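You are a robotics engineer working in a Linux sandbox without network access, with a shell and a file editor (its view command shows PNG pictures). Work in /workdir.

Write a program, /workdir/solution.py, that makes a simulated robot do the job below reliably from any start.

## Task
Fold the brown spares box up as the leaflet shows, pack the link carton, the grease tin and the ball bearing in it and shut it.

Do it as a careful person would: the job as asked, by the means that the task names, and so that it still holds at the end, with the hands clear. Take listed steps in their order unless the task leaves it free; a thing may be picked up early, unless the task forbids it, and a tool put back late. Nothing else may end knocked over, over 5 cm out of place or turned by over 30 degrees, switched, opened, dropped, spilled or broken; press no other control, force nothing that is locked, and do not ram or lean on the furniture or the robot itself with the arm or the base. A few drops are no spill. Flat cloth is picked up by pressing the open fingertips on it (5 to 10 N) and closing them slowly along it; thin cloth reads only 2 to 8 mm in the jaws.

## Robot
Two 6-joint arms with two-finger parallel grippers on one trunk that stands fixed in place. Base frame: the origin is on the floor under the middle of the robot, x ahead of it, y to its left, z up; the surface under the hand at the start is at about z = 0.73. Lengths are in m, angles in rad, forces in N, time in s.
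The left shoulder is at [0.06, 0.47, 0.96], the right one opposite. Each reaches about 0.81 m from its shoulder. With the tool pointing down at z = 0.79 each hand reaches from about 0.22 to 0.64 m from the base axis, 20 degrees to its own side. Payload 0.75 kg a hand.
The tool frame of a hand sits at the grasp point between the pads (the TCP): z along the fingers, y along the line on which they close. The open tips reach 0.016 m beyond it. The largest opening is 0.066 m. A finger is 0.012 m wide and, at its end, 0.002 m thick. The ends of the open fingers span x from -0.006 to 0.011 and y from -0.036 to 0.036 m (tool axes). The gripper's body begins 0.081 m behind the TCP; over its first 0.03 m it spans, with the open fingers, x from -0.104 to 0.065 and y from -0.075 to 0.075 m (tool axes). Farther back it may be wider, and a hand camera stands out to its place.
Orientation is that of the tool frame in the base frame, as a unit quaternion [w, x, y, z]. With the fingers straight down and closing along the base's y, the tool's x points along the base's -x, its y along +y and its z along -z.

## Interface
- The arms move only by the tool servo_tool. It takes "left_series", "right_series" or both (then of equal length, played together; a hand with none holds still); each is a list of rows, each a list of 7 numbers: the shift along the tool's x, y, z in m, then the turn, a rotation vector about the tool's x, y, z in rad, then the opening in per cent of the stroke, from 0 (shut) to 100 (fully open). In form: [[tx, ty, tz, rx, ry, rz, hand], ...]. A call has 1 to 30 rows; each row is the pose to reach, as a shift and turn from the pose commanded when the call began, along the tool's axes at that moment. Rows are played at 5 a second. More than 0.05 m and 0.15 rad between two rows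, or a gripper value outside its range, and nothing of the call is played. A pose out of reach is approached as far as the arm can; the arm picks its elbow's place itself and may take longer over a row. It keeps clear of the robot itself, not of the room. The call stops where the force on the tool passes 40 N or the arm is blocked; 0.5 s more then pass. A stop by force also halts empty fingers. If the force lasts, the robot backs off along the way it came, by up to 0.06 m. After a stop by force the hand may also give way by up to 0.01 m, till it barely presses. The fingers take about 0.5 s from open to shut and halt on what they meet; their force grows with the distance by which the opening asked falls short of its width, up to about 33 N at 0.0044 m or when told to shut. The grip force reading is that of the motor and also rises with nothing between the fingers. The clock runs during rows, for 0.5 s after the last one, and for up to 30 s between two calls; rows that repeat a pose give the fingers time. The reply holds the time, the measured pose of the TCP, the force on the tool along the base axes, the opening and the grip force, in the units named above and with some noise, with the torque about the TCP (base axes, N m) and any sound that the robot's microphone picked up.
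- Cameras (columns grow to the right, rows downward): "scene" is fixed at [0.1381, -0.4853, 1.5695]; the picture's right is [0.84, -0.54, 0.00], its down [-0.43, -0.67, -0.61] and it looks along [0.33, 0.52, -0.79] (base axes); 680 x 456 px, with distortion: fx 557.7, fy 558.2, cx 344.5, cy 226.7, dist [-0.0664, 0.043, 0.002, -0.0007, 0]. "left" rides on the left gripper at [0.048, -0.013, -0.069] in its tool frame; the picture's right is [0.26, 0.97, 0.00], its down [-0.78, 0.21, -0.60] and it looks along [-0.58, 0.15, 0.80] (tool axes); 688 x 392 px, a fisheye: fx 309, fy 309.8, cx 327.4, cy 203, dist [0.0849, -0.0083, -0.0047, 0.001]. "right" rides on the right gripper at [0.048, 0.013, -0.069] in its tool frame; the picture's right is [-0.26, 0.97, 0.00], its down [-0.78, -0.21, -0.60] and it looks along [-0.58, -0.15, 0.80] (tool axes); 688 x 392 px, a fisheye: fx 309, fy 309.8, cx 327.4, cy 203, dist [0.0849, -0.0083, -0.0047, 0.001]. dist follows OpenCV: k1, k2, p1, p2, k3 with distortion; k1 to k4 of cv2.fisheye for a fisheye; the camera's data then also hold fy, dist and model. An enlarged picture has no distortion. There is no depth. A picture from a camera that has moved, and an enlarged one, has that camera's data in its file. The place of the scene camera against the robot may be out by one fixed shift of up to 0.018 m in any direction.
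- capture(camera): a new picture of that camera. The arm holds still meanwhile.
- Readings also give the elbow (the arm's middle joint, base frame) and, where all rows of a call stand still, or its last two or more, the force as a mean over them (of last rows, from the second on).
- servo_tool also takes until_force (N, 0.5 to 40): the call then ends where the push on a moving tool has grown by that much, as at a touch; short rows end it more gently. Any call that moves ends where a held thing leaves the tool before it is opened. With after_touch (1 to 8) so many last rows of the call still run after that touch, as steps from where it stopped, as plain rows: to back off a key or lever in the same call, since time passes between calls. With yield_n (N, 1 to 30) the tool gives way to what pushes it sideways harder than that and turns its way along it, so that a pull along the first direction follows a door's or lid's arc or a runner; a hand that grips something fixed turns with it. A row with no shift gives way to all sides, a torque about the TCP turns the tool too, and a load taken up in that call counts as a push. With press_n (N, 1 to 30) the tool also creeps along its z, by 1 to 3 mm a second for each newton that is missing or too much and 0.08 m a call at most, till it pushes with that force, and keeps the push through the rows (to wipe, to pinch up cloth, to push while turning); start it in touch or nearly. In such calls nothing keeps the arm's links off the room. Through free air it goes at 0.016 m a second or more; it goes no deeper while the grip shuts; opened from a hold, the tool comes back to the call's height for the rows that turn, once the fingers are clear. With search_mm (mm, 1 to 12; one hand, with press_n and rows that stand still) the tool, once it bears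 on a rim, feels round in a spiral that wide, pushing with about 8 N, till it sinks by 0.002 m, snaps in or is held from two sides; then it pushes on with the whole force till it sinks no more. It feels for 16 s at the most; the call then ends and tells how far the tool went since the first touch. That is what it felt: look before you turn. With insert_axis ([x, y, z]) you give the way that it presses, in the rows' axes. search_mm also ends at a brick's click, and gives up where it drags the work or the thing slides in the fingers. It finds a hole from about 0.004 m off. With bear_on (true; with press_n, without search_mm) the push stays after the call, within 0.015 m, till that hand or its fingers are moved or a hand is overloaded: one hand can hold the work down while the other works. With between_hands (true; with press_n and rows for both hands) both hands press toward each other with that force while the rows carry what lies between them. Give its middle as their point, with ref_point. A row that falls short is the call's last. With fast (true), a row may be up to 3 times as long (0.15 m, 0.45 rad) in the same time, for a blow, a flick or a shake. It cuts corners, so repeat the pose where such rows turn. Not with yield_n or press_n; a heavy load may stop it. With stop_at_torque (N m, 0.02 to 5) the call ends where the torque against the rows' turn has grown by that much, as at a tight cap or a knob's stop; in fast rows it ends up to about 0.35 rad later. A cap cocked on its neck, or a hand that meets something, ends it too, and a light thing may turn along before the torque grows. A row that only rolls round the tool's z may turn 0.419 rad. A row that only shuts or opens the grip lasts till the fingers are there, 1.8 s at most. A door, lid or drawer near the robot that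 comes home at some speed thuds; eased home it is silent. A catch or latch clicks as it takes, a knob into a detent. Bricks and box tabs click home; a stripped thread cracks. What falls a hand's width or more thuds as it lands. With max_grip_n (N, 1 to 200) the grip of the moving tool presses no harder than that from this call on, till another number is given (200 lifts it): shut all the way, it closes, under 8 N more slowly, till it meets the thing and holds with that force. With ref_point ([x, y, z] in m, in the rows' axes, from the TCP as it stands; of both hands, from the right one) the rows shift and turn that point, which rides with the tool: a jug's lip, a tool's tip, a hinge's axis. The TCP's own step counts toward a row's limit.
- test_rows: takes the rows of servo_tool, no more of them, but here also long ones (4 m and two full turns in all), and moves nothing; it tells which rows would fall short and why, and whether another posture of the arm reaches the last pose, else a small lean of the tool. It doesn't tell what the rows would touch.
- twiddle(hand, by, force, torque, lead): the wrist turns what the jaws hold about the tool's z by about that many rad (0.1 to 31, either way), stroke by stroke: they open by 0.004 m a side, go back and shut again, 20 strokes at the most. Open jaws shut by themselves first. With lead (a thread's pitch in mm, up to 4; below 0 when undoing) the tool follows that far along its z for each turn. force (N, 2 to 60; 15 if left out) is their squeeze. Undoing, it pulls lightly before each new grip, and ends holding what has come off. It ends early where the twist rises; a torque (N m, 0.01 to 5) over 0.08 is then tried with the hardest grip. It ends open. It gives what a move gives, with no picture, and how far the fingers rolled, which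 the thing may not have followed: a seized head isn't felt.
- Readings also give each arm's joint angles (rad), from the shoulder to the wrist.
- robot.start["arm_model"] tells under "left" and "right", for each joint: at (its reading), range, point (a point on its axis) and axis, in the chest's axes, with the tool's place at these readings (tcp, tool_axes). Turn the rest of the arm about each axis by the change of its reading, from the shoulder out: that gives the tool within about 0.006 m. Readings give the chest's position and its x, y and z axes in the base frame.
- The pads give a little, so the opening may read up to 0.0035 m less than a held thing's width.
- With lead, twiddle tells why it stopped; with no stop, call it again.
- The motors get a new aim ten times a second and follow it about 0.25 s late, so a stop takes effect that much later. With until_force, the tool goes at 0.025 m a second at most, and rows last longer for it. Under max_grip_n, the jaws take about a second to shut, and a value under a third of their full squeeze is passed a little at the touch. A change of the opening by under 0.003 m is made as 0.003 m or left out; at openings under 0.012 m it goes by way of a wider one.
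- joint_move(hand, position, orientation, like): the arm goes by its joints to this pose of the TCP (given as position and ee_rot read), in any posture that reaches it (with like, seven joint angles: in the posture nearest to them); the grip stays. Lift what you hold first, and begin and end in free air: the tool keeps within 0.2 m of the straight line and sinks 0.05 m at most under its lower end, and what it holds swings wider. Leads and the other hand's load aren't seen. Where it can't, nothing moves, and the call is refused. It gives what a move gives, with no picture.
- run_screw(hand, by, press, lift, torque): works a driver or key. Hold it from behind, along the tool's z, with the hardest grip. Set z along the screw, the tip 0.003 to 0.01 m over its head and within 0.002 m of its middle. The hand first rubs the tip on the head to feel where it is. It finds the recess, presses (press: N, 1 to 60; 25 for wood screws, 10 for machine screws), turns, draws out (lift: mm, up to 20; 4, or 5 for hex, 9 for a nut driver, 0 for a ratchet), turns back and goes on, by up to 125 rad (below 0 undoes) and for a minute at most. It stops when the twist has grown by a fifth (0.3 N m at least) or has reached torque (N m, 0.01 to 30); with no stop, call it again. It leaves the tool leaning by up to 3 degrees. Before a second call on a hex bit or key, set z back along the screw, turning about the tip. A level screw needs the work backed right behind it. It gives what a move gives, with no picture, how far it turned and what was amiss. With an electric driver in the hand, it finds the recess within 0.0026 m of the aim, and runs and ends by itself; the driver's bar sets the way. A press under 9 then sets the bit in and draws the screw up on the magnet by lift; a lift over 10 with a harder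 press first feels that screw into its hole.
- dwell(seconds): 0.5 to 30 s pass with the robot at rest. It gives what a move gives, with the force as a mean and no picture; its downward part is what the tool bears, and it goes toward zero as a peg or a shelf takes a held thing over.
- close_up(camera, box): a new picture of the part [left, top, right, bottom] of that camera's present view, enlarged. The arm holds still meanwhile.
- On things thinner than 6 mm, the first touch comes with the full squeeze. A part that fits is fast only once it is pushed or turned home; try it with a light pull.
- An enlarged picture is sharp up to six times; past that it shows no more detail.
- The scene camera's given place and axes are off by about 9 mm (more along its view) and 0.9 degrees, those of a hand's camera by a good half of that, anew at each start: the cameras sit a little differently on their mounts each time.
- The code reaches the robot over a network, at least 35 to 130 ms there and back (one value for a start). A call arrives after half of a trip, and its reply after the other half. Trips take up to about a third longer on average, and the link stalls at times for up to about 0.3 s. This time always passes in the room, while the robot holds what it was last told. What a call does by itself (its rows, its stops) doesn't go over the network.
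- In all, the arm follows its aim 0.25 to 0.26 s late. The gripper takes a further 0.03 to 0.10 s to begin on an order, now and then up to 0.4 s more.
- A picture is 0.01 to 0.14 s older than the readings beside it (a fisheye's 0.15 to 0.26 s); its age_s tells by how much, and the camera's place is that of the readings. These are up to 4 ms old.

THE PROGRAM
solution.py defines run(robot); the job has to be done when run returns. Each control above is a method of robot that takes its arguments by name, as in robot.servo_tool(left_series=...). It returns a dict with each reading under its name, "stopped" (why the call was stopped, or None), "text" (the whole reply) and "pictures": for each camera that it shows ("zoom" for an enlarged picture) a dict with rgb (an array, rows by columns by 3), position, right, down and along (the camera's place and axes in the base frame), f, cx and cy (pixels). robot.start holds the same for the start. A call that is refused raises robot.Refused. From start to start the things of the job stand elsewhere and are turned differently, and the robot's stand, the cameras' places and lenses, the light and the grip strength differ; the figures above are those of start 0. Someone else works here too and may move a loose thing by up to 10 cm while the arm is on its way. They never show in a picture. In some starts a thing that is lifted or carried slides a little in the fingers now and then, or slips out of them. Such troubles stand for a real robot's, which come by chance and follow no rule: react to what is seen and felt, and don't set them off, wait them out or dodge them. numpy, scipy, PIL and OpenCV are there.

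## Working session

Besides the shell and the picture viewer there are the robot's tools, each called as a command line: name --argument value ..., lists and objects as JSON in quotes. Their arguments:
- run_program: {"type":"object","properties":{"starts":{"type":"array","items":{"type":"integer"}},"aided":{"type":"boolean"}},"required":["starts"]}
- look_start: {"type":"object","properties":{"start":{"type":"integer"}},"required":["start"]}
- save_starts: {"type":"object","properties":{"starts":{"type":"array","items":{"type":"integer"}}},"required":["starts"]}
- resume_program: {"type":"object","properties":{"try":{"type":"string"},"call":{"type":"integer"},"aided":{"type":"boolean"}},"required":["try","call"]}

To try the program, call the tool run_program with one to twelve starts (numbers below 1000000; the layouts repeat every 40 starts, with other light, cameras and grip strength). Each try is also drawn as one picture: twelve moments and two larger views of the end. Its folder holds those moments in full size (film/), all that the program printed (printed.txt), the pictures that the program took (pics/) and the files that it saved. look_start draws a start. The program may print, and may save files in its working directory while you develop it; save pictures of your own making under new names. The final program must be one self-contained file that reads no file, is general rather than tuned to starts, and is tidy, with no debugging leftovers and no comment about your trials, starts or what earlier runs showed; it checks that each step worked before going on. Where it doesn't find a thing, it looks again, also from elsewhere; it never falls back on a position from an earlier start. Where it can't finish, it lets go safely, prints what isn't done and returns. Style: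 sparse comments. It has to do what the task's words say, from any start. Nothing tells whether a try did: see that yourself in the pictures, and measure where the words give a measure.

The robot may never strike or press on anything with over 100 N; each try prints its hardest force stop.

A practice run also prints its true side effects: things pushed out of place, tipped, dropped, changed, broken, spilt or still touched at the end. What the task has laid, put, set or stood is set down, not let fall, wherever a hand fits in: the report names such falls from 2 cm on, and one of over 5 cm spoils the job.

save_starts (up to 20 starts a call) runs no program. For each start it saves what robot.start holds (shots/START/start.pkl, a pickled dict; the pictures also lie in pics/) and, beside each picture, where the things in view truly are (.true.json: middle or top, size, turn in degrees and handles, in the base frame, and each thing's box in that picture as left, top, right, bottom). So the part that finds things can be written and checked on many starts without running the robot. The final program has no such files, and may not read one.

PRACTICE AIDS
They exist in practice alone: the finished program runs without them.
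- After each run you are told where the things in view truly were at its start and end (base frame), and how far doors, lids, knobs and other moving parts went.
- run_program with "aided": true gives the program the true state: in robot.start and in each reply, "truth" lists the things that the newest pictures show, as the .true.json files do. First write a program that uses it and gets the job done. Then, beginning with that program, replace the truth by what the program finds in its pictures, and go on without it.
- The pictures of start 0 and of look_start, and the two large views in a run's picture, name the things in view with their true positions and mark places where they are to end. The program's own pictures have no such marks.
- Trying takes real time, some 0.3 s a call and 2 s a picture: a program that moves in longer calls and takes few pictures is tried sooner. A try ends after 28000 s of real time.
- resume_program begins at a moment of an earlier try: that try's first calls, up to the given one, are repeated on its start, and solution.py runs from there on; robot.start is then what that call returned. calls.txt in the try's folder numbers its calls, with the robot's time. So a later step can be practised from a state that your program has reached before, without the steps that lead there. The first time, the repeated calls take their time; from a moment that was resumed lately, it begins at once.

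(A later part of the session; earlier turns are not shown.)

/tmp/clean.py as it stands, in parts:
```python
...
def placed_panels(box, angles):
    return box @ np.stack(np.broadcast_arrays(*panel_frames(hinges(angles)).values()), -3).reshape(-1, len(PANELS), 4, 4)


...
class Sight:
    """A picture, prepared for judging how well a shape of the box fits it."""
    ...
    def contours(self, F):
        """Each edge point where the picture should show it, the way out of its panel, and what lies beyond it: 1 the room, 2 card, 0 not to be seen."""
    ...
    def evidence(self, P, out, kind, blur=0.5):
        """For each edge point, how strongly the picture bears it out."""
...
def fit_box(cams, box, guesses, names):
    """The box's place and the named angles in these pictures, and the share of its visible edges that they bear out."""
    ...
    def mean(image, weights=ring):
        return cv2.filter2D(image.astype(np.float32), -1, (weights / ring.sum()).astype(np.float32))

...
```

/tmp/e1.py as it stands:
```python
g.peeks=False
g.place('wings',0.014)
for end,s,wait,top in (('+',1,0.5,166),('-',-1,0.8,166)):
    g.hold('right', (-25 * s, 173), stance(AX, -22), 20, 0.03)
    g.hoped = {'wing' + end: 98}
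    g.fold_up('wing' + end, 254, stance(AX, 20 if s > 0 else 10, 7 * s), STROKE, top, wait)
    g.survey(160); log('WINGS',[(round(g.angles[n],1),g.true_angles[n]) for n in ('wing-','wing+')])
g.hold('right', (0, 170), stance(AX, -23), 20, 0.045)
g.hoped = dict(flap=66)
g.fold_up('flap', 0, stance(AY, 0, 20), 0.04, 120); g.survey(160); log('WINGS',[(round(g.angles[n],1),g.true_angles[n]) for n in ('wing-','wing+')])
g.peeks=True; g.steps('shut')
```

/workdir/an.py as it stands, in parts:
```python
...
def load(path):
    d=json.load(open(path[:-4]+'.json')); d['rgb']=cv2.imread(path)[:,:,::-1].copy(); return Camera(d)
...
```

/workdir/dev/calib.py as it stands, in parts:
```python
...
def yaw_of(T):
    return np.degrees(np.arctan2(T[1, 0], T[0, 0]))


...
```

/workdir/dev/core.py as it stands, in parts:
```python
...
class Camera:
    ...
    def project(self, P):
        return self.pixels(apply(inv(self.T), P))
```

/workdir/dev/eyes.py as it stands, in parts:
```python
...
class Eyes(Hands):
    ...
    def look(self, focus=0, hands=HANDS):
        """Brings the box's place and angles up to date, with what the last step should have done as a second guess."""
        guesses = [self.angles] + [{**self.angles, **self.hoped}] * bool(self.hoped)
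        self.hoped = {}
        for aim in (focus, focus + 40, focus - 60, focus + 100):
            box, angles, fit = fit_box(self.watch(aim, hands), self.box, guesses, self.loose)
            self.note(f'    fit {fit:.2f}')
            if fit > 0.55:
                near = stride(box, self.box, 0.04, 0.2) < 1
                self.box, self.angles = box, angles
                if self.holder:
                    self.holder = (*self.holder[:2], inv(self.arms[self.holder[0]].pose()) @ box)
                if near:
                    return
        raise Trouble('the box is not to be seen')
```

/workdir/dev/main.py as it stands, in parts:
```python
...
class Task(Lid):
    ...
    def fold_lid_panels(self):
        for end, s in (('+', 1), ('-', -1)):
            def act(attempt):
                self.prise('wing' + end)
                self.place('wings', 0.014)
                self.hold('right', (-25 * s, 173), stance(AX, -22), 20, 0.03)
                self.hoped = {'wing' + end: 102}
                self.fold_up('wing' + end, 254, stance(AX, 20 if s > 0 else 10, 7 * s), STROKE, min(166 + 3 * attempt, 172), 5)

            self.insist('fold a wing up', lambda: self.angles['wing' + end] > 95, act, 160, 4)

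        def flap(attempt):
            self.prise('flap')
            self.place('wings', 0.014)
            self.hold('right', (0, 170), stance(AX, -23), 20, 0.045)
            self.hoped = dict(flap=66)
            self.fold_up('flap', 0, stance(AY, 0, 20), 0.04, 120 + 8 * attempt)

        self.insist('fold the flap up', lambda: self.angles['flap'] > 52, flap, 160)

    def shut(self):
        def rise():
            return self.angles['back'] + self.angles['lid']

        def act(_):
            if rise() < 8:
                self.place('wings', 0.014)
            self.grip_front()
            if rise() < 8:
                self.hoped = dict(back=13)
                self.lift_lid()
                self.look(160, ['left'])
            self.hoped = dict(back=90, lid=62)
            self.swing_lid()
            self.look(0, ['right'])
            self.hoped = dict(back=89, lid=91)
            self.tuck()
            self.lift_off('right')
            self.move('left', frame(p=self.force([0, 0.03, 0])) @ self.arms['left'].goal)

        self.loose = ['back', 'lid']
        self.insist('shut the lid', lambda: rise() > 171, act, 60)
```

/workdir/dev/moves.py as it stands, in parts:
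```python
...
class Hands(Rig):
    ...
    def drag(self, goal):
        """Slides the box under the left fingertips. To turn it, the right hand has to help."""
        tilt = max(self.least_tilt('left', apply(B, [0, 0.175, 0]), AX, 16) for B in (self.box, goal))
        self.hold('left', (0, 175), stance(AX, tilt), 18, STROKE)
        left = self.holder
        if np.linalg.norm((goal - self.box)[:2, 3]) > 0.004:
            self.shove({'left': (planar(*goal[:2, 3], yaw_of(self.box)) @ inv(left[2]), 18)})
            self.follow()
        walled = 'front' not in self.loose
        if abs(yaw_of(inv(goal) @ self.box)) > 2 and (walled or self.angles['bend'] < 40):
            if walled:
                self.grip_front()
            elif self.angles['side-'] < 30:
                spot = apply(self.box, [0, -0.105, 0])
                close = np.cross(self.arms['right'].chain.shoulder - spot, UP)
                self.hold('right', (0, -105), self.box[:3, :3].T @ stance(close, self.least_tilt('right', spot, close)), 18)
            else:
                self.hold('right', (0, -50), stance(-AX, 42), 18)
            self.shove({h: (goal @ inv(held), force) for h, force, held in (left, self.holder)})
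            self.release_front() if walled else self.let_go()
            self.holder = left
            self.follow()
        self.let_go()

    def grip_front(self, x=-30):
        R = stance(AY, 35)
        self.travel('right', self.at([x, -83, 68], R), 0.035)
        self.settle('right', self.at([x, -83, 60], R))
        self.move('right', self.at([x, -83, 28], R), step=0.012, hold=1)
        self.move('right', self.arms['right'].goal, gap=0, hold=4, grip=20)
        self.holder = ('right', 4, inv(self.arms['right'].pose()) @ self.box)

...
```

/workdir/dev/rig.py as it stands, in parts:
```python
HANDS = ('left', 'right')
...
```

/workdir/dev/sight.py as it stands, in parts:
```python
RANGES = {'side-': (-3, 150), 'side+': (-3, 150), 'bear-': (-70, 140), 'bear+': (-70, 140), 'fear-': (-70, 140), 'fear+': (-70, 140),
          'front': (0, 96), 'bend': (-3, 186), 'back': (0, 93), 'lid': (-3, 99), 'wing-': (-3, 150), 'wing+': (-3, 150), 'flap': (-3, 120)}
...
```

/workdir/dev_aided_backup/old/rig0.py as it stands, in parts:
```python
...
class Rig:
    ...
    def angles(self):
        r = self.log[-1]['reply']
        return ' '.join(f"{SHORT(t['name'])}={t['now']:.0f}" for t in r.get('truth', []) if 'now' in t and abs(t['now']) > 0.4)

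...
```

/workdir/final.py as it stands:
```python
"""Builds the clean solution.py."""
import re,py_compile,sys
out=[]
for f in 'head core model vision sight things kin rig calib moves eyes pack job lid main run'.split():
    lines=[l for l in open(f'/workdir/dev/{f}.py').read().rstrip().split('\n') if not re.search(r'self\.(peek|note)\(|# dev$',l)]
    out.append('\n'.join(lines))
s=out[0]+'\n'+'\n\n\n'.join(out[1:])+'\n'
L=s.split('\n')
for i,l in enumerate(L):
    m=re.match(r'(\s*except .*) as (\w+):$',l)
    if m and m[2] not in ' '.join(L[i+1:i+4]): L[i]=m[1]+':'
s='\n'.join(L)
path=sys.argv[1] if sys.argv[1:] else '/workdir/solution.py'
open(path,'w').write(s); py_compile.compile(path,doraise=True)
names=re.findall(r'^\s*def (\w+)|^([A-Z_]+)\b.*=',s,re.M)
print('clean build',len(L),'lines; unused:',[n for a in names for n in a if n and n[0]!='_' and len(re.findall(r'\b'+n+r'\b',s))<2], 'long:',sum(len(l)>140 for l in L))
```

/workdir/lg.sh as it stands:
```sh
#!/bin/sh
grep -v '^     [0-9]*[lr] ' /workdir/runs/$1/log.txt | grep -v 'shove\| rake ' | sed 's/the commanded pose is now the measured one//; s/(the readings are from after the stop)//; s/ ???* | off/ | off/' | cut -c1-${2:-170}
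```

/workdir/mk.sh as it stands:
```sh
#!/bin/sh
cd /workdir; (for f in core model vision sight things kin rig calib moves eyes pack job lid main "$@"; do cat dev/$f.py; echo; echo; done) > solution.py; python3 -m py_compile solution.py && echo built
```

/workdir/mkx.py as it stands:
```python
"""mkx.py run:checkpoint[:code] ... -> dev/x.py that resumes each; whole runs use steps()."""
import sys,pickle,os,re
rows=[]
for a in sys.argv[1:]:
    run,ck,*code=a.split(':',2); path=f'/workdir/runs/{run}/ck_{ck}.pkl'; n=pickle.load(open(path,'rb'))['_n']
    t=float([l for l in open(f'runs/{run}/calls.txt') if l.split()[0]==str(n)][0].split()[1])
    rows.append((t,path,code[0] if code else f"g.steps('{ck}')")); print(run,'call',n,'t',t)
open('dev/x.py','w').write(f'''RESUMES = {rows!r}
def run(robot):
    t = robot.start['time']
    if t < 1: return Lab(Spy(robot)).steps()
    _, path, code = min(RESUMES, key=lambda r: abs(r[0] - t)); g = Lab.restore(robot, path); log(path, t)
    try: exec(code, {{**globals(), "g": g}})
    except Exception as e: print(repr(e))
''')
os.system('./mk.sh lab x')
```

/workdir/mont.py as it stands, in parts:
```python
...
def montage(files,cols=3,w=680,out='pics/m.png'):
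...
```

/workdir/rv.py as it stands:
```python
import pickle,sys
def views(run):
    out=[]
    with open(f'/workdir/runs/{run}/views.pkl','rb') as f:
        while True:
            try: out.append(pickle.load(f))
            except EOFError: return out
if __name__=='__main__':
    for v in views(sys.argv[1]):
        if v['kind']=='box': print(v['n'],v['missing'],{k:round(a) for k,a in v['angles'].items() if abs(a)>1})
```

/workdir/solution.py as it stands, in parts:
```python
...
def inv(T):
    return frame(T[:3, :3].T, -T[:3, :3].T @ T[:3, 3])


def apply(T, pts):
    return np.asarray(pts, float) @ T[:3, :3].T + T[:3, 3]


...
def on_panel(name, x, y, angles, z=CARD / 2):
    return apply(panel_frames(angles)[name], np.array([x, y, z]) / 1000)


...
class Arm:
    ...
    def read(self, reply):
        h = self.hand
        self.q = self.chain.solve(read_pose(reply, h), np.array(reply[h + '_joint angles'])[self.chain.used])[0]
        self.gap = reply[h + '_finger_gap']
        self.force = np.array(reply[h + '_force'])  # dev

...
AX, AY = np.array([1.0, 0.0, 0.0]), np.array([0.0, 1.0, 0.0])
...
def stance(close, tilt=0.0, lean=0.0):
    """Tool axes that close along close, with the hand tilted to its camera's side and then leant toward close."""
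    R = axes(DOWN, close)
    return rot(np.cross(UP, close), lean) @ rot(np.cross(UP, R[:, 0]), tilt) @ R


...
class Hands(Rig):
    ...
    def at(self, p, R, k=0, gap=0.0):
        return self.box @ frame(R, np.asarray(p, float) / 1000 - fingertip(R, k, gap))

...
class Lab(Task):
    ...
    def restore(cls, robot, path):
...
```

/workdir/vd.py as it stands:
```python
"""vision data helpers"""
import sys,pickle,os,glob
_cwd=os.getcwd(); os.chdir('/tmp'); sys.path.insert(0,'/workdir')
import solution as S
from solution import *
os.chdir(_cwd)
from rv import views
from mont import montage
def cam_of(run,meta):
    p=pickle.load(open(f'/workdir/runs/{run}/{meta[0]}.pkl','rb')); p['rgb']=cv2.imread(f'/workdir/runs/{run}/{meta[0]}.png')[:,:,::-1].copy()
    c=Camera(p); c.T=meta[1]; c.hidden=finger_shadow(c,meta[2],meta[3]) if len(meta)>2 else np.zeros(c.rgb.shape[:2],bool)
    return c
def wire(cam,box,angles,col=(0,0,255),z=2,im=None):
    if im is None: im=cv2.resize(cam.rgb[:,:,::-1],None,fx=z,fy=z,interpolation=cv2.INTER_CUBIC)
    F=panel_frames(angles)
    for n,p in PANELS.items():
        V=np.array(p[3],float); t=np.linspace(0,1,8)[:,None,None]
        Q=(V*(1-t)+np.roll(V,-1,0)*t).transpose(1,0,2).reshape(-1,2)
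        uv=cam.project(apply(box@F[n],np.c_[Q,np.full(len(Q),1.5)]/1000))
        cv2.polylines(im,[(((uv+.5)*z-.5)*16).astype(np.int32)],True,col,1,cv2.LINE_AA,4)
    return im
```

```bash
cd /workdir; grep -h 'peek 122' runs/07[78]*/log.txt | cut -c1-130; ls runs/088_start2/v066*png runs/087_start2/v066*png; python3 -c "
from mont import montage
montage(['runs/088_start2/v0663_zoom.png','runs/087_start2/v0663_zoom.png'],2,680)"
```

```text
[782 1659s]   peek 122 tip [ -4.1  34.8 144.5] F [-2.5  3.9  1.6] gap 40 | back=91 lid=29 | off 2 -1 0.2
[810 1609s]   peek 122 tip [ -4.1  33.5 142.6] F [-2.8  5.1  1. ] gap 39 | back=90 lid=30 | off -0 -0 -0.4
[780 1588s]   peek 122 tip [ -0.3  30.2 142. ] F [-4.1  7.3  2.5] gap 40 | back=90 lid=32 | off -0 1 0.2
[717 1423s]   peek 122 tip [ -2.9  34.2 142.7] F [-3.8  5.  -0.1] gap 39 | back=90 lid=29 | off 2 1 -0.5
[683 1380s]   peek 122 tip [ -2.5  33.8 142.9] F [-3.5  5.6  0.5] gap 40 | back=90 lid=29 | off 3 -2 0.5
[763 1570s]   peek 122 tip [ -0.3  28.5 142.8] F [-3.6  5.4  0. ] gap 40 | back=90 lid=32 | off -2 -2 0.1
runs/087_start2/v0660_left.png
runs/087_start2/v0663_zoom.png
runs/087_start2/v0668_right.png
runs/088_start2/v0660_left.png
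runs/088_start2/v0663_zoom.png
runs/088_start2/v0668_right.png
```

View /workdir/pics/m.png

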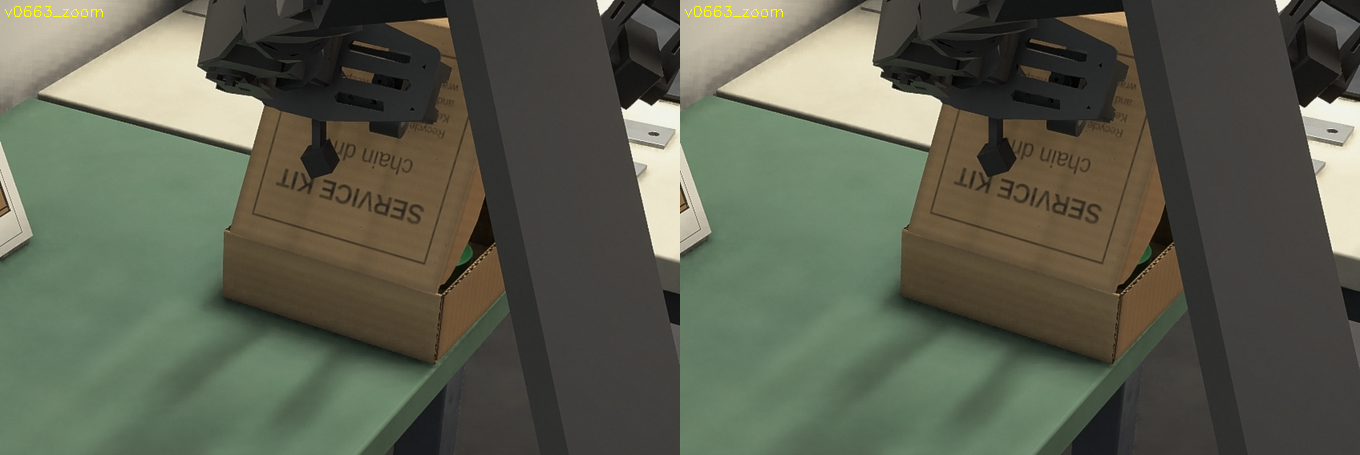

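```bash
cd /workdir; cat > /tmp/t.py <<'E'
import sys,os; os.chdir('/tmp'); exec(open('/workdir/solution.py').read())
class R: start={}; Refused=Exception
g=Lab.restore(R, '/workdir/runs/088_start2/ck_shut.pkl')
T=inv(g.box)@g.at([-30,-83,28],stance(AY,35))
print('tool x',T[:3,0].round(2),'z',T[:3,2].round(2))
for p in ([0,-.075,-.081],[0,.075,-.081],[0,.075,-.111],[.065,.075,-.081],[-.104,.075,-.081],[-.104,0,-.1],[.06,0,-.07]): print(p,(apply(T,p)*1000).round())
for back,lid in ((76,25),(88,22),(91,28),(91,34)):
    A={'back':back,'lid':lid,'wing-':94,'flap':65}
    print(back,lid,[(on_panel('wing-',-x,y,A)*1000).round().tolist() for x,y in ((89.9,147.5),(101.7,159.6),(118.6,189.4),(118.6,276))],(on_panel('flap',-60,340,A)*1000).round())
E
python3 /tmp/t.py; python3 -c "
from mont import montage
montage(['runs/088_start2/v0668_right.png','runs/087_start2/v0668_right.png'],2,688)"
```

```text
tool x [-0.82  0.   -0.57] z [ 0.57 -0.   -0.82]
[0, -0.075, -0.081] [ -83. -158.  112.]
[0, 0.075, -0.081] [-83.  -8. 112.]
[0, 0.075, -0.111] [-100.   -8.  137.]
[0.065, 0.075, -0.081] [-136.   -8.   75.]
[-0.104, 0.075, -0.081] [  2.  -8. 172.]
[-0.104, 0, -0.1] [ -9. -83. 187.]
[0.06, 0, -0.07] [-126.  -83.   69.]
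76 25 [[-76.0, 84.0, 58.0], [-75.0, 70.0, 68.0], [-74.0, 48.0, 94.0], [-74.0, 31.0, 179.0]] [-60.  29. 220.]
88 22 [[-76.0, 73.0, 57.0], [-75.0, 57.0, 65.0], [-74.0, 31.0, 87.0], [-74.0, 2.0, 168.0]] [-60.  -7. 209.]
91 28 [[-76.0, 69.0, 55.0], [-75.0, 53.0, 60.0], [-74.0, 24.0, 78.0], [-74.0, -18.0, 153.0]] [-60. -33. 192.]
91 34 [[-76.0, 69.0, 53.0], [-75.0, 52.0, 56.0], [-74.0, 22.0, 71.0], [-74.0, -28.0, 142.0]] [-60. -47. 178.]
```

View /workdir/pics/m.png

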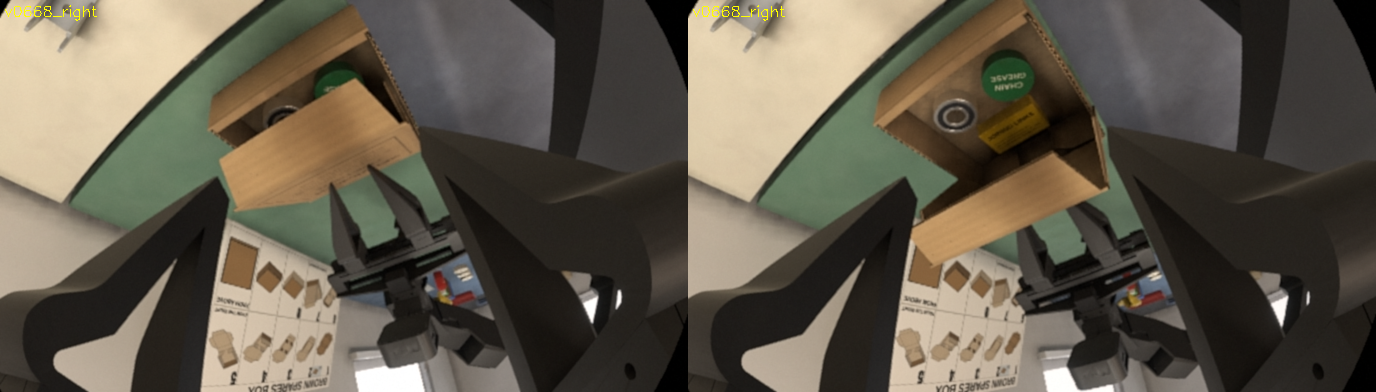

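```bash
cd /workdir; python3 - <<'E'
p='dev/moves.py'; s=open(p).read()
s=s.replace("""    def grip_front(self, x=-30):
        R = stance(AY, 35)
""","""    def grip_front(self, x=-30, tilt=35):
        R = stance(AY, tilt)
""")
open(p,'w').write(s)
p='dev/main.py'; s=open(p).read()
s=s.replace("""            self.grip_front()
            if rise() < 8:""","""            self.grip_front(-33, 43)
            if rise() < 8:""")
open(p,'w').write(s)
E
sed -i "s/('+',1,0.5,166),('-',-1,0.8,166)/('+',1,0,164),('-',-1,0,166)/" /tmp/e1.py
python3 mkx.py "085_start2:fold_lid_panels:$(cat /tmp/e1.py)"
```

```text
built
085_start2 call 580 t 1204.5
```

resume_program --try "085_start2" --call 580 --aided true

```text
start 2: the program ran to its end; ended at 1443 s after 109 calls; force stops 0; side effects: none; picture: runs/089_start2/film.png
truly, at the start (base frame, m): brown spares box middle [0.466, 0.181, 0.731], turned 1.0 degrees; link carton middle [0.613, -0.127, 0.739], turned -173.0 degrees; brown spares box inside top [0.466, 0.183, 0.733], turned 1.0 degrees; grease tin middle [0.521, -0.08, 0.739], turned -31.0 degrees; ball bearing middle [0.438, -0.13, 0.739], turned 100.0 degrees; brown spares box back wall middle [0.465, 0.293, 0.731], turned to -0.0 degrees (shut 90.0, open 0.0); brown spares box left back ear middle [0.358, 0.291, 0.731], turned to 0.0 degrees (shut 90.0, open 0.0); brown spares box left side middle [0.359, 0.18, 0.731], turned to -0.0 degrees (shut 90.0, open 0.0); brown spares box right back ear middle [0.571, 0.294, 0.731], turned to 0.0 degrees (shut 90.0, open 0.0); brown spares box right side middle [0.573, 0.182, 0.731], turned to -0.0 degrees (shut 90.0, open 0.0); brown spares box lid middle [0.463, 0.399, 0.731],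 turned to 0.0 degrees (shut 90.0, open 0.0); brown spares box front wall middle [0.468, 0.069, 0.731], turned to -0.0 degrees (shut 90.0, open 0.0); brown spares box left lid wing middle [0.367, 0.401, 0.731], turned to 0.0 degrees (shut 90.0, open 0.0); brown spares box left front ear middle [0.361, 0.067, 0.731], turned to -0.0 degrees (shut 90.0, open 0.0); brown spares box wall top middle [0.468, 0.041, 0.731], turned to -0.0 degrees (shut 90.0, open 0.0); brown spares box right lid wing middle [0.56, 0.404, 0.731], turned to 0.0 degrees (shut 90.0, open 0.0)
truly, at the end (base frame, m): brown spares box middle [0.426, -0.133, 0.731], turned -1.0 degrees; wheel fork middle [0.374, -0.461, 0.751], turned -87.0 degrees; wheel fork middle [0.374, -0.387, 0.751], turned -92.0 degrees; wheel fork middle [0.504, -0.459, 0.751], turned -93.0 degrees; polish bottle middle [0.5, 0.718, 0.77], turned -90.0 degrees; wheel fork middle [0.504, -0.389, 0.751], turned -88.0 degrees; brown spares box wall top middle [0.425, -0.217, 0.781], turned to 91.5 degrees (shut 90.0, open 0.0); brown spares box front wall middle [0.425, -0.22, 0.757], turned to 89.4 degrees (shut 90.0, open 0.0); brown spares box lid flap middle [0.425, -0.209, 0.762], turned to 87.8 degrees (shut 90.0, open 0.0); brown spares box inner wall middle [0.425, -0.213, 0.757], turned to 87.7 degrees (shut 90.0, open 0.0)
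truly, parts that move: brown spares box back wall turns from 90 (shut) to 0 (open) degrees: -0 at the start, -0 to 90.6 on the way, 87.6 at the end; brown spares box left back ear turns from 90 (shut) to 0 (open) degrees: 0 at the start, 0 to 92.3 on the way, 91.4 at the end; brown spares box left side turns from 90 (shut) to 0 (open) degrees: -0 at the start, -0 to 89.7 on the way, 89.7 at the end; brown spares box right back ear turns from 90 (shut) to 0 (open) degrees: 0 at the start, 0 to 92 on the way, 91.5 at the end; brown spares box right side turns from 90 (shut) to 0 (open) degrees: -0 at the start, -0 to 89.8 on the way, 89.8 at the end; brown spares box lid turns from 90 (shut) to 0 (open) degrees: 0 at the start, -0.9 to 91.8 on the way, 91.8 at the end; brown spares box front wall turns from 90 (shut) to 0 (open) degrees: -0 at the start, -0 to 89.6 on the way, 89.4 at the end; brown spares box left lid wing turns from 90 (shut) to 0 (open) degrees: 0 at the start, 0 to 172 on the way, 91.5 at the end
done 689 1443
```

```bash
cd /workdir; ./lg.sh $(ls runs | tail -1) | tail -19
```

```text
[646 1352s]     fit 0.80
[646 1352s]   look (0.435 -0.128 -0) | flap=66 | off -2 1 -0.1
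WINGS [(np.float64(91.5), 91.6), (np.float64(95.1), 93.5)]
[646 1352s] === checkpoint shut
[646 1352s] shut the lid #0
[655 1374s]   peek lifted tip [ -1.9 205.1 194.5] F [-4.1  6.2 -1.8] gap 2 | flap=47 inner=88 lid=13 | off -2 -11 -1.0
[660 1382s]     fit 0.91
[660 1382s]   look (0.430 -0.129 -1) | flap=65 | off -2 0 -0.2
[663 1393s]   peek 122 tip [  0.1  30.8 142.4] F [-3.8  4.5  0.9] gap 40 | back=91 lid=31 | off 2 1 0.3
[668 1404s]     fit 0.74
[668 1404s]   look (0.432 -0.129 -0) WRONG back:96/91 lid:57/63 | lid=63 top=92 | off 2 1 0.2
[671 1412s]   peek engaged tip [  0.6 -57.9 105.4] F [2.4 2.3 0.7] gap 44 | lid=65 | off 0 0 0.1
[674 1415s]   peek behind tip [ 0.1 91.6 35.6] F [-3.7  4.4  0.8] gap 50 |  | off 0 -0 0.1
[676 1418s]   peek short -1.3 tip [  0.8 -68.8  82.1] F [ 1.4 -2.   1.9] gap 31 | flap=113 lid=71 | off -0 -2 -0.0
[678 1420s]   peek tuck tip [ -0.3 -73.   57.4] F [ 0.9 -1.1  3. ] gap 32 | flap=110 lid=80 | off -1 -2 -0.2
[680 1424s]   peek shut tip [ -1.  -48.1  51.4] F [-2.1 -1.6  0.4] gap 39 | back=88 flap=88 lid=92 | off -1 -3 -0.3
[689 1443s]     fit 0.66
[689 1443s]   look (0.434 -0.134 -1) POSE [ 3.3 -1.4] 0.2 |  | off -1 -3 -0.4
[689 1443s] === checkpoint end
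```

```bash
cd /workdir; python3 - <<'E'
p='dev/main.py'; s=open(p).read()
s=s.replace("self.hoped = {'wing' + end: 102}","self.hoped = {'wing' + end: 95}")
s=s.replace("STROKE, min(166 + 3 * attempt, 172), 5)","STROKE, min(166 + 3 * attempt, 172), 0.5 + attempt)")
s=s.replace("self.angles['wing' + end] > 95, act","self.angles['wing' + end] > 90, act")
s=s.replace("lambda: rise() > 171, act, 60)","lambda: rise() > 172 and min(self.angles['back'], self.angles['lid']) > 80, act, 60)")
open(p,'w').write(s)
E
./mk.sh lab x; cat > /tmp/t.py <<'E'
import sys; sys.path.insert(0,'/workdir')
from vd import *
import time
def red(A): return {n:(A.get('top',0)+A.get('inner',0) if n=='bend' else A.get(n,0)) for n in RANGES}
for run in ['087_start2','088_start2','085_start2','078_start1','078_start9','078_start14','078_start20','078_start26']:
  for v in [v for v in views(run) if v['kind']=='box'][-3:]:
    cams=[cam_of(run,v['cams'][h]) for h in HANDS if h in v['cams']]
    G=[v['before'][1]]+[{**v['before'][1],**v['hoped']}]*bool(v['hoped'])
    t=time.time(); B,A,q=fit_box(cams,v['before'][0],G,v['loose']); d=inv(v['box'])@B
    print(run,v['n'],len(cams),(d[:2,3]*1000).round(1),round(yaw_of(d),1),f"q{q:.2f} back {A['back']:.0f}/{v['angles']['back']:.0f} lid {A['lid']:.0f}/{v['angles']['lid']:.0f} t{time.time()-t:.1f}")
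E
python3 /tmp/t.py
```

```text
built
087_start2 660 1 [-1.  -1.4] -0.4 q0.93 back 12/-0 lid -0/12 t0.5
087_start2 668 1 [ 1.9 -0.1] 0.4 q0.71 back 78/91 lid 56/41 t0.4
087_start2 689 2 [1.4 2.7] -0.2 q0.56 back 67/53 lid 104/20 t2.4
088_start2 660 1 [ 0.7 -1.2] -0.2 q0.92 back 12/-0 lid -1/13 t0.4
088_start2 668 1 [-0.5 -0.2] -0.1 q0.72 back 96/91 lid 55/61 t0.4
088_start2 689 2 [ 3.1 -2.8] -0.3 q0.66 back 88/88 lid 89/93 t0.7
085_start2 677 1 [ 0.5 -1.7] -0.3 q0.91 back 13/-0 lid -3/13 t0.4
085_start2 685 1 [2.2 0.2] 0.2 q0.76 back 96/91 lid 57/63 t0.4
085_start2 706 2 [ 3.2 -3.3] -0.1 q0.71 back 87/88 lid 90/93 t0.7
078_start1 807 1 [ 0.8 -0.4] -0.2 q0.92 back 12/-0 lid -1/12 t0.4
078_start1 815 1 [0.6 0. ] 0.1 q0.58 back 96/90 lid 56/62 t1.3
078_start1 836 2 [ 3.5 -1.8] 0.1 q0.65 back 88/88 lid 90/92 t0.7
078_start9 760 1 [1.7 2. ] -0.0 q0.85 back 14/14 lid 0/13 t0.4
078_start9 768 1 [3.4 2. ] -0.1 q0.81 back 93/90 lid 60/63 t0.4
078_start9 789 2 [ 4.3 -0.1] 0.0 q0.67 back 84/88 lid 93/92 t0.7
078_start14 777 1 [ 0.4 -0.9] -0.2 q0.93 back 14/14 lid -1/12 t0.4
078_start14 785 1 [0.9 1.1] 0.3 q0.79 back 96/90 lid 57/63 t0.4
078_start14 806 2 [ 2.6 -2.8] -0.3 q0.74 back 88/88 lid 90/93 t0.7
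078_start20 714 1 [-0.3 -1.6] -0.3 q0.71 back 12/12 lid -2/13 t0.4
078_start20 722 1 [-1.5  0.5] -0.3 q0.83 back 96/90 lid 56/62 t0.4
078_start20 747 2 [-0.3 -2.2] -0.6 q0.56 back 84/89 lid 95/92 t2.3
078_start26 680 1 [-2.7  1.4] -1.0 q0.86 back 11/-0 lid 1/14 t0.4
078_start26 688 1 [-4.7  1.6] -0.7 q0.56 back 96/90 lid 58/64 t1.2
078_start26 709 2 [-2.2 -5.2] -1.2 q0.74 back 82/89 lid 94/92 t0.7
```

```bash
cd /workdir; cat > ov.py <<'E'
"""ov.py run:n[:hand] ... overlay of edge points (green = borne out, red = not) for the fitted box"""
import sys; sys.path.insert(0,'/workdir')
from vd import *
ims=[]
for a in sys.argv[1:]:
    run,n,*h=a.split(':'); v=[v for v in views(run) if v['kind']=='box' and v['n']==int(n)][0]
    cams=[cam_of(run,v['cams'][k]) for k in HANDS if k in v['cams']]
    G=[v['before'][1]]+[{**v['before'][1],**v['hoped']}]*bool(v['hoped'])
    B,A,q=fit_box(cams,v['before'][0],G,v['loose'])
    if h and h[0]=='t': B,A=v['box'],{**A,**{k:x for k,x in v['angles'].items() if k in ('back','lid')}}
    F=placed_panels(B,A)
    for cam in cams:
        s=Sight(cam); P,out,kind=s.contours(F); e=s.evidence(P,out,kind)[0]; uv=cam.project(P[0]); z=3
        im=cv2.resize(cam.rgb[:,:,::-1],None,fx=z,fy=z,interpolation=cv2.INTER_CUBIC)
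        for (u,w),f,k in zip(uv,e,kind[0]):
            if f!=0: cv2.circle(im,(int((u+.5)*z),int((w+.5)*z)),3 if k==1 else 2,(0,255,0) if f>0.1 else (0,0,255),-1)
        c=(np.clip(uv[e!=0].mean(0),[115,100],[688-115,392-100])*z).astype(int); ims.append(im[c[1]-300:c[1]+300,c[0]-345:c[0]+345])
while len(ims)%2: ims.append(ims[0]*0)
cv2.imwrite('/workdir/pics/m.png',np.vstack([np.hstack(ims[i:i+2]) for i in range(0,len(ims),2)]))
E
python3 ov.py 078_start20:747 078_start26:688 078_start1:815
```

```text
(no output)
```

View /workdir/pics/m.png

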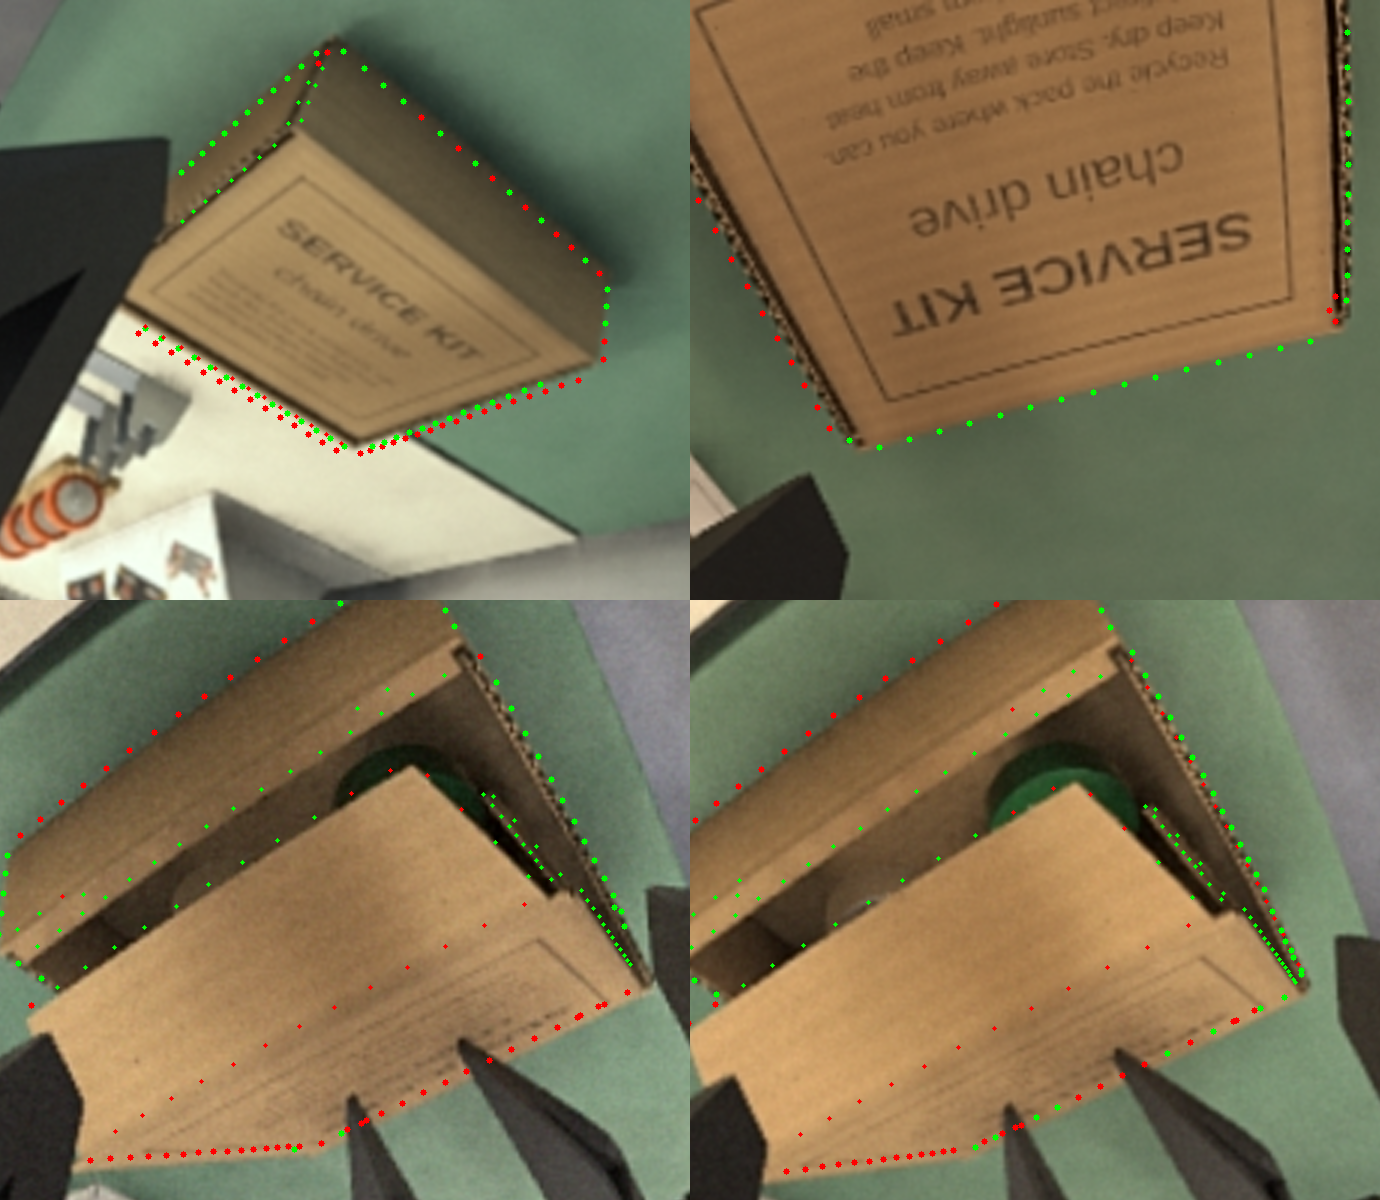

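```bash
cd /workdir; python3 ov.py 078_start14:785:t 078_start9:768:t; grep -h "'pivot'" -r /dev/null; python3 - <<'E'
import pickle,numpy as np
for r in ('085_start2','089_start2'):
    d=pickle.load(open(f'/workdir/runs/{r}/ck_end.pkl','rb'))['_truth']; b=d['brown spares box']; c,s=np.cos(np.radians(b['yaw'])),np.sin(np.radians(b['yaw']))
    for n in ('lid flap','lid','back wall','wall top','front wall','inner wall'):
        t=d['brown spares box '+n]; f=lambda p:(np.array([[c,s,0],[-s,c,0],[0,0,1]])@(np.array(p)-[*b['centre'][:2],.73])*1000).round(1)
        print(n,t['now'],f(t['centre']),f(t['pivot']),t.get('size'))
E
```

```text
lid flap 86.8 [  0.6 -75.   29. ] [  0.6 -74.   49. ] None
lid 93.0 [ 0.8  7.  50. ] [-0.1 89.1 51. ] None
back wall 87.8 [-0.1 88.1 27. ] [-0.  87.1  1. ] None
wall top 91.2 [  0.9 -83.   51. ] [  1. -87.  51.] None
front wall 89.4 [  1. -86.  27.] [  1. -86.   1.] None
inner wall 87.9 [  0.8 -79.   27. ] [  0.8 -80.   51. ] None
lid flap 87.8 [  0.3 -76.   32. ] [  0.3 -75.   53. ] None
lid 91.8 [ 0.9  7.  52. ] [ 0.5 88.  51. ] None
back wall 87.6 [ 0.5 87.  27. ] [ 0.5 86.   1. ] None
wall top 91.5 [  0.5 -84.   51. ] [  0.5 -87.   51. ] None
front wall 89.4 [  0.5 -87.   27. ] [  0.5 -87.    1. ] None
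inner wall 87.7 [  0.4 -80.   27. ] [  0.4 -81.   51. ] None
```

View /workdir/pics/m.png

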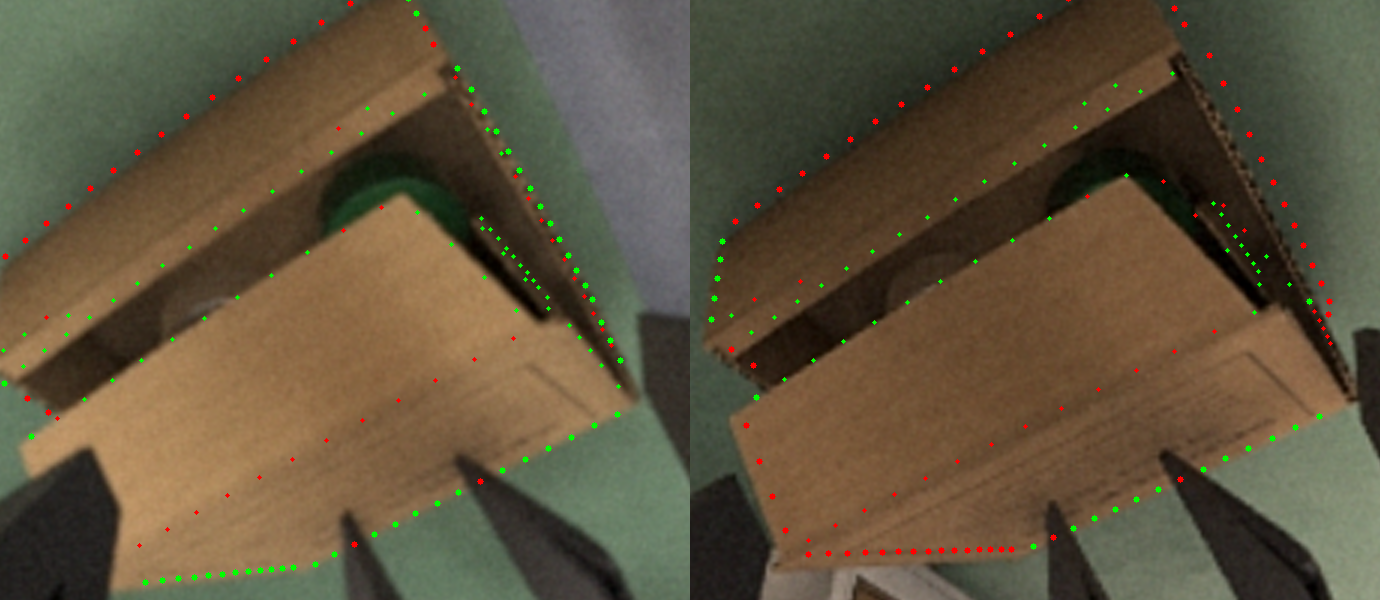

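```bash
cd /workdir; sed -i "s/lambda: rise() > 172 and min(self.angles\['back'\], self.angles\['lid'\]) > 80, act, 60)/lambda: rise() > 170 and self.angles['back'] > 74, act, 60)/" dev/main.py; sed -i 's/if fit > 0.55:/if fit > 0.5:/' dev/eyes.py; grep -n "rise() > 170" dev/main.py; python3 final.py; cp solution.py /workdir/clean_v1.py
```

```text
218:        self.insist('shut the lid', lambda: rise() > 170 and self.angles['back'] > 74, act, 60)
clean build 1830 lines; unused: ['run'] long: 12
```

run_program --starts '[43]'

```text
start 43: the program ran to its end; ended at 863 s after 393 calls; force stops 1, the hardest at 40 N; side effects: none; picture: runs/090_start43/film.png
truly, at the start (base frame, m): brown spares box middle [0.411, 0.017, 0.731], turned -3.0 degrees; link carton middle [0.573, -0.264, 0.739], turned 94.0 degrees; brown spares box inside top [0.411, 0.019, 0.733], turned -3.0 degrees; grease tin middle [0.489, -0.272, 0.739], turned 1.0 degrees; ball bearing middle [0.364, -0.347, 0.739], turned 149.0 degrees; brown spares box left side middle [0.304, 0.023, 0.731], turned to -0.0 degrees (shut 90.0, open 0.0); brown spares box inner wall middle [0.402, -0.151, 0.731], turned to 0.0 degrees (shut 90.0, open 0.0); brown spares box left back ear middle [0.311, 0.134, 0.731], turned to 0.0 degrees (shut 90.0, open 0.0); brown spares box left front ear middle [0.298, -0.09, 0.731], turned to -0.0 degrees (shut 90.0, open 0.0); brown spares box wall top middle [0.403, -0.123, 0.731], turned to -0.0 degrees (shut 90.0, open 0.0); brown spares box back wall middle [0.417, 0.129, 0.731], turned to -0.0 degrees (shut 90.0, open 0.0); brown spares box front wall middle [0.405, -0.095, 0.731], turned to -0.0 degrees (shut 90.0, open 0.0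); brown spares box right front ear middle [0.511, -0.101, 0.731], turned to -0.0 degrees (shut 90.0, open 0.0); wheel fork middle [0.404, -0.539, 0.751], turned -88.0 degrees; brown spares box left lid wing middle [0.327, 0.243, 0.731], turned to 0.0 degrees (shut 90.0, open 0.0); brown spares box right side middle [0.517, 0.011, 0.731], turned to -0.0 degrees (shut 90.0, open 0.0)
truly, at the end (base frame, m): brown spares box middle [0.407, 0.093, 0.732], turned 3.0 degrees; link carton middle [0.529, -0.235, 0.739], turned 94.0 degrees; brown spares box inside top [0.406, 0.095, 0.733], turned 3.0 degrees; grease tin middle [0.413, -0.237, 0.739], turned 1.0 degrees; ball bearing middle [0.364, -0.347, 0.739], turned 149.0 degrees; wheel fork middle [0.274, -0.537, 0.751], turned -92.0 degrees; wheel fork middle [0.274, -0.611, 0.751], turned -87.0 degrees; polish bottle middle [0.4, 0.568, 0.77], turned -90.0 degrees; wheel fork middle [0.404, -0.539, 0.751], turned -88.0 degrees; wheel fork middle [0.404, -0.609, 0.751], turned -93.0 degrees; brown spares box lid flap middle [0.388, 0.413, 0.732], turned to 0.1 degrees (shut 90.0, open 0.0); brown spares box left lid wing middle [0.298, 0.309, 0.732], turned to 0.1 degrees (shut 90.0, open 0.0); brown spares box lid middle [0.394, 0.311, 0.732], turned to -0.0 degrees (shut 90.0, open 0.0); brown spares box right lid wing middle [0.49, 0.32, 0.732], turned to 0.1 degrees (shut 90.0, open 0.0); brown spares box left back ear middle [0.346, 0.186, 0.756], turned to 63.3 degrees (shut 90.0, open 0.0); brown spares box back wall middle [0.4, 0.205, 0.732], turned to 0.0 degrees (shut 90.0, open 0.0)
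truly, parts that move: brown spares box left side turns from 90 (shut) to 0 (open) degrees: -0 at the start, -0 to 156.3 on the way, 91.8 at the end; brown spares box inner wall turns from 90 (shut) to 0 (open) degrees: 0 at the start, 0 to 32.7 on the way, 10.5 at the end; brown spares box left back ear turns from 90 (shut) to 0 (open) degrees: 0 at the start, -63.6 to 124.3 on the way, 63.3 at the end; brown spares box left front ear turns from 90 (shut) to 0 (open) degrees: -0 at the start, -63.6 to 36.3 on the way, 32.9 at the end; brown spares box wall top turns from 90 (shut) to 0 (open) degrees: -0 at the start, -0 to 14.5 on the way, 1.4 at the end; brown spares box back wall turns from 90 (shut) to 0 (open) degrees: -0 at the start, -0.1 to 0.1 on the way, 0 at the end; brown spares box front wall turns from 90 (shut) to 0 (open) degrees: -0 at the start, -0.1 to 0.1 on the way, 0 at the end; brown spares box right front ear turns from 90 (shut) to 0 (open) degrees: -0 at the start, -73.5 to 4.5 on the way, 4.5 at the end
Stopped: could not fold the front ears in. Not done: folding the box up, packing it, shutting it.
```

```bash
cd /workdir; ls runs/090_start43 runs/090_start43/film; ls runs/090_start43/pics | tail -30 | tr '\n' ' '; sed -n '285,393p' runs/090_start43/calls.txt | awk '{printf "%s %s %s; ", $1,$2,$3}' | cut -c1-3000; grep -i stop runs/090_start43/calls.txt | cut -c1-300
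```

```text
runs/090_start43:
calls.txt
film
film.png
pics
printed.txt
solution.py

runs/090_start43/film:
00_0s.png
01_32s.png
02_62s.png
03_102s.png
04_146s.png
05_186s.png
06_264s.png
07_338s.png
08_474s.png
09_659s.png
10_734s.png
11_863s.png
302_right.json 302_right.png 328_left.json 328_left.png 329_right.json 329_right.png 346_left.json 346_left.png 347_right.json 347_right.png 360_left.json 360_left.png 361_right.json 361_right.png 381_left.json 381_left.png 382_right.json 382_right.png 401_left.json 401_left.png 402_right.json 402_right.png 422_left.json 422_left.png 423_right.json 423_right.png 442_left.json 442_left.png 443_right.json 443_right.png 285 622.4 s; 286 623.2 s; 287 623.9 s; 288 624.7 s; 289 625.9 s; 290 627.4 s; 291 631.6 s; 292 636.6 s; 293 638.0 s; 294 638.8 s; 295 643.4 s; 296 644.9 s; 297 645.9 s; 298 650.3 s; 299 650.3 s; 300 650.4 s; 301 653.9 s; 302 659.3 s; 303 660.0 s; 304 660.8 s; 305 661.9 s; 306 663.5 s; 307 665.5 s; 308 667.0 s; 309 668.0 s; 310 672.2 s; 311 676.0 s; 312 676.0 s; 313 676.1 s; 314 679.6 s; 315 685.2 s; 316 686.0 s; 317 686.8 s; 318 687.9 s; 319 689.5 s; 320 694.7 s; 321 699.1 s; 322 700.7 s; 323 701.4 s; 324 704.8 s; 325 710.3 s; 326 711.6 s; 327 712.4 s; 328 718.0 s; 329 719.5 s; 330 720.5 s; 331 724.7 s; 332 724.8 s; 333 724.8 s; 334 728.2 s; 335 734.1 s; 336 734.8 s; 337 736.0 s; 338 737.5 s; 339 742.3 s; 340 746.0 s; 341 747.3 s; 342 748.1 s; 343 750.6 s; 344 754.2 s; 345 755.6 s; 346 756.4 s; 347 762.0 s; 348 763.5 s; 349 764.5 s; 350 768.7 s; 351 768.8 s; 352 768.8 s; 353 772.2 s; 354 778.1 s; 355 778.9 s; 356 779.6 s; 357 780.8 s; 358 782.4 s; 359 787.3 s; 360 791.0 s; 361 792.3 s; 362 793.1 s; 363 795.7 s; 364 799.3 s; 365 800.7 s; 366 801.6 s; 367 807.4 s; 368 809.0 s; 369 809.9 s; 370 814.1 s; 371 814.2 s; 372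 814.2 s; 373 817.7 s; 374 823.6 s; 375 824.4 s; 376 825.5 s; 377 827.1 s; 378 832.1 s; 379 835.7 s; 380 837.0 s; 381 837.8 s; 382 840.5 s; 383 844.1 s; 384 845.5 s; 385 846.4 s; 386 852.2 s; 387 854.0 s; 388 854.9 s; 389 859.2 s; 390 859.2 s; 391 859.2 s; 392 862.9 s; 
```

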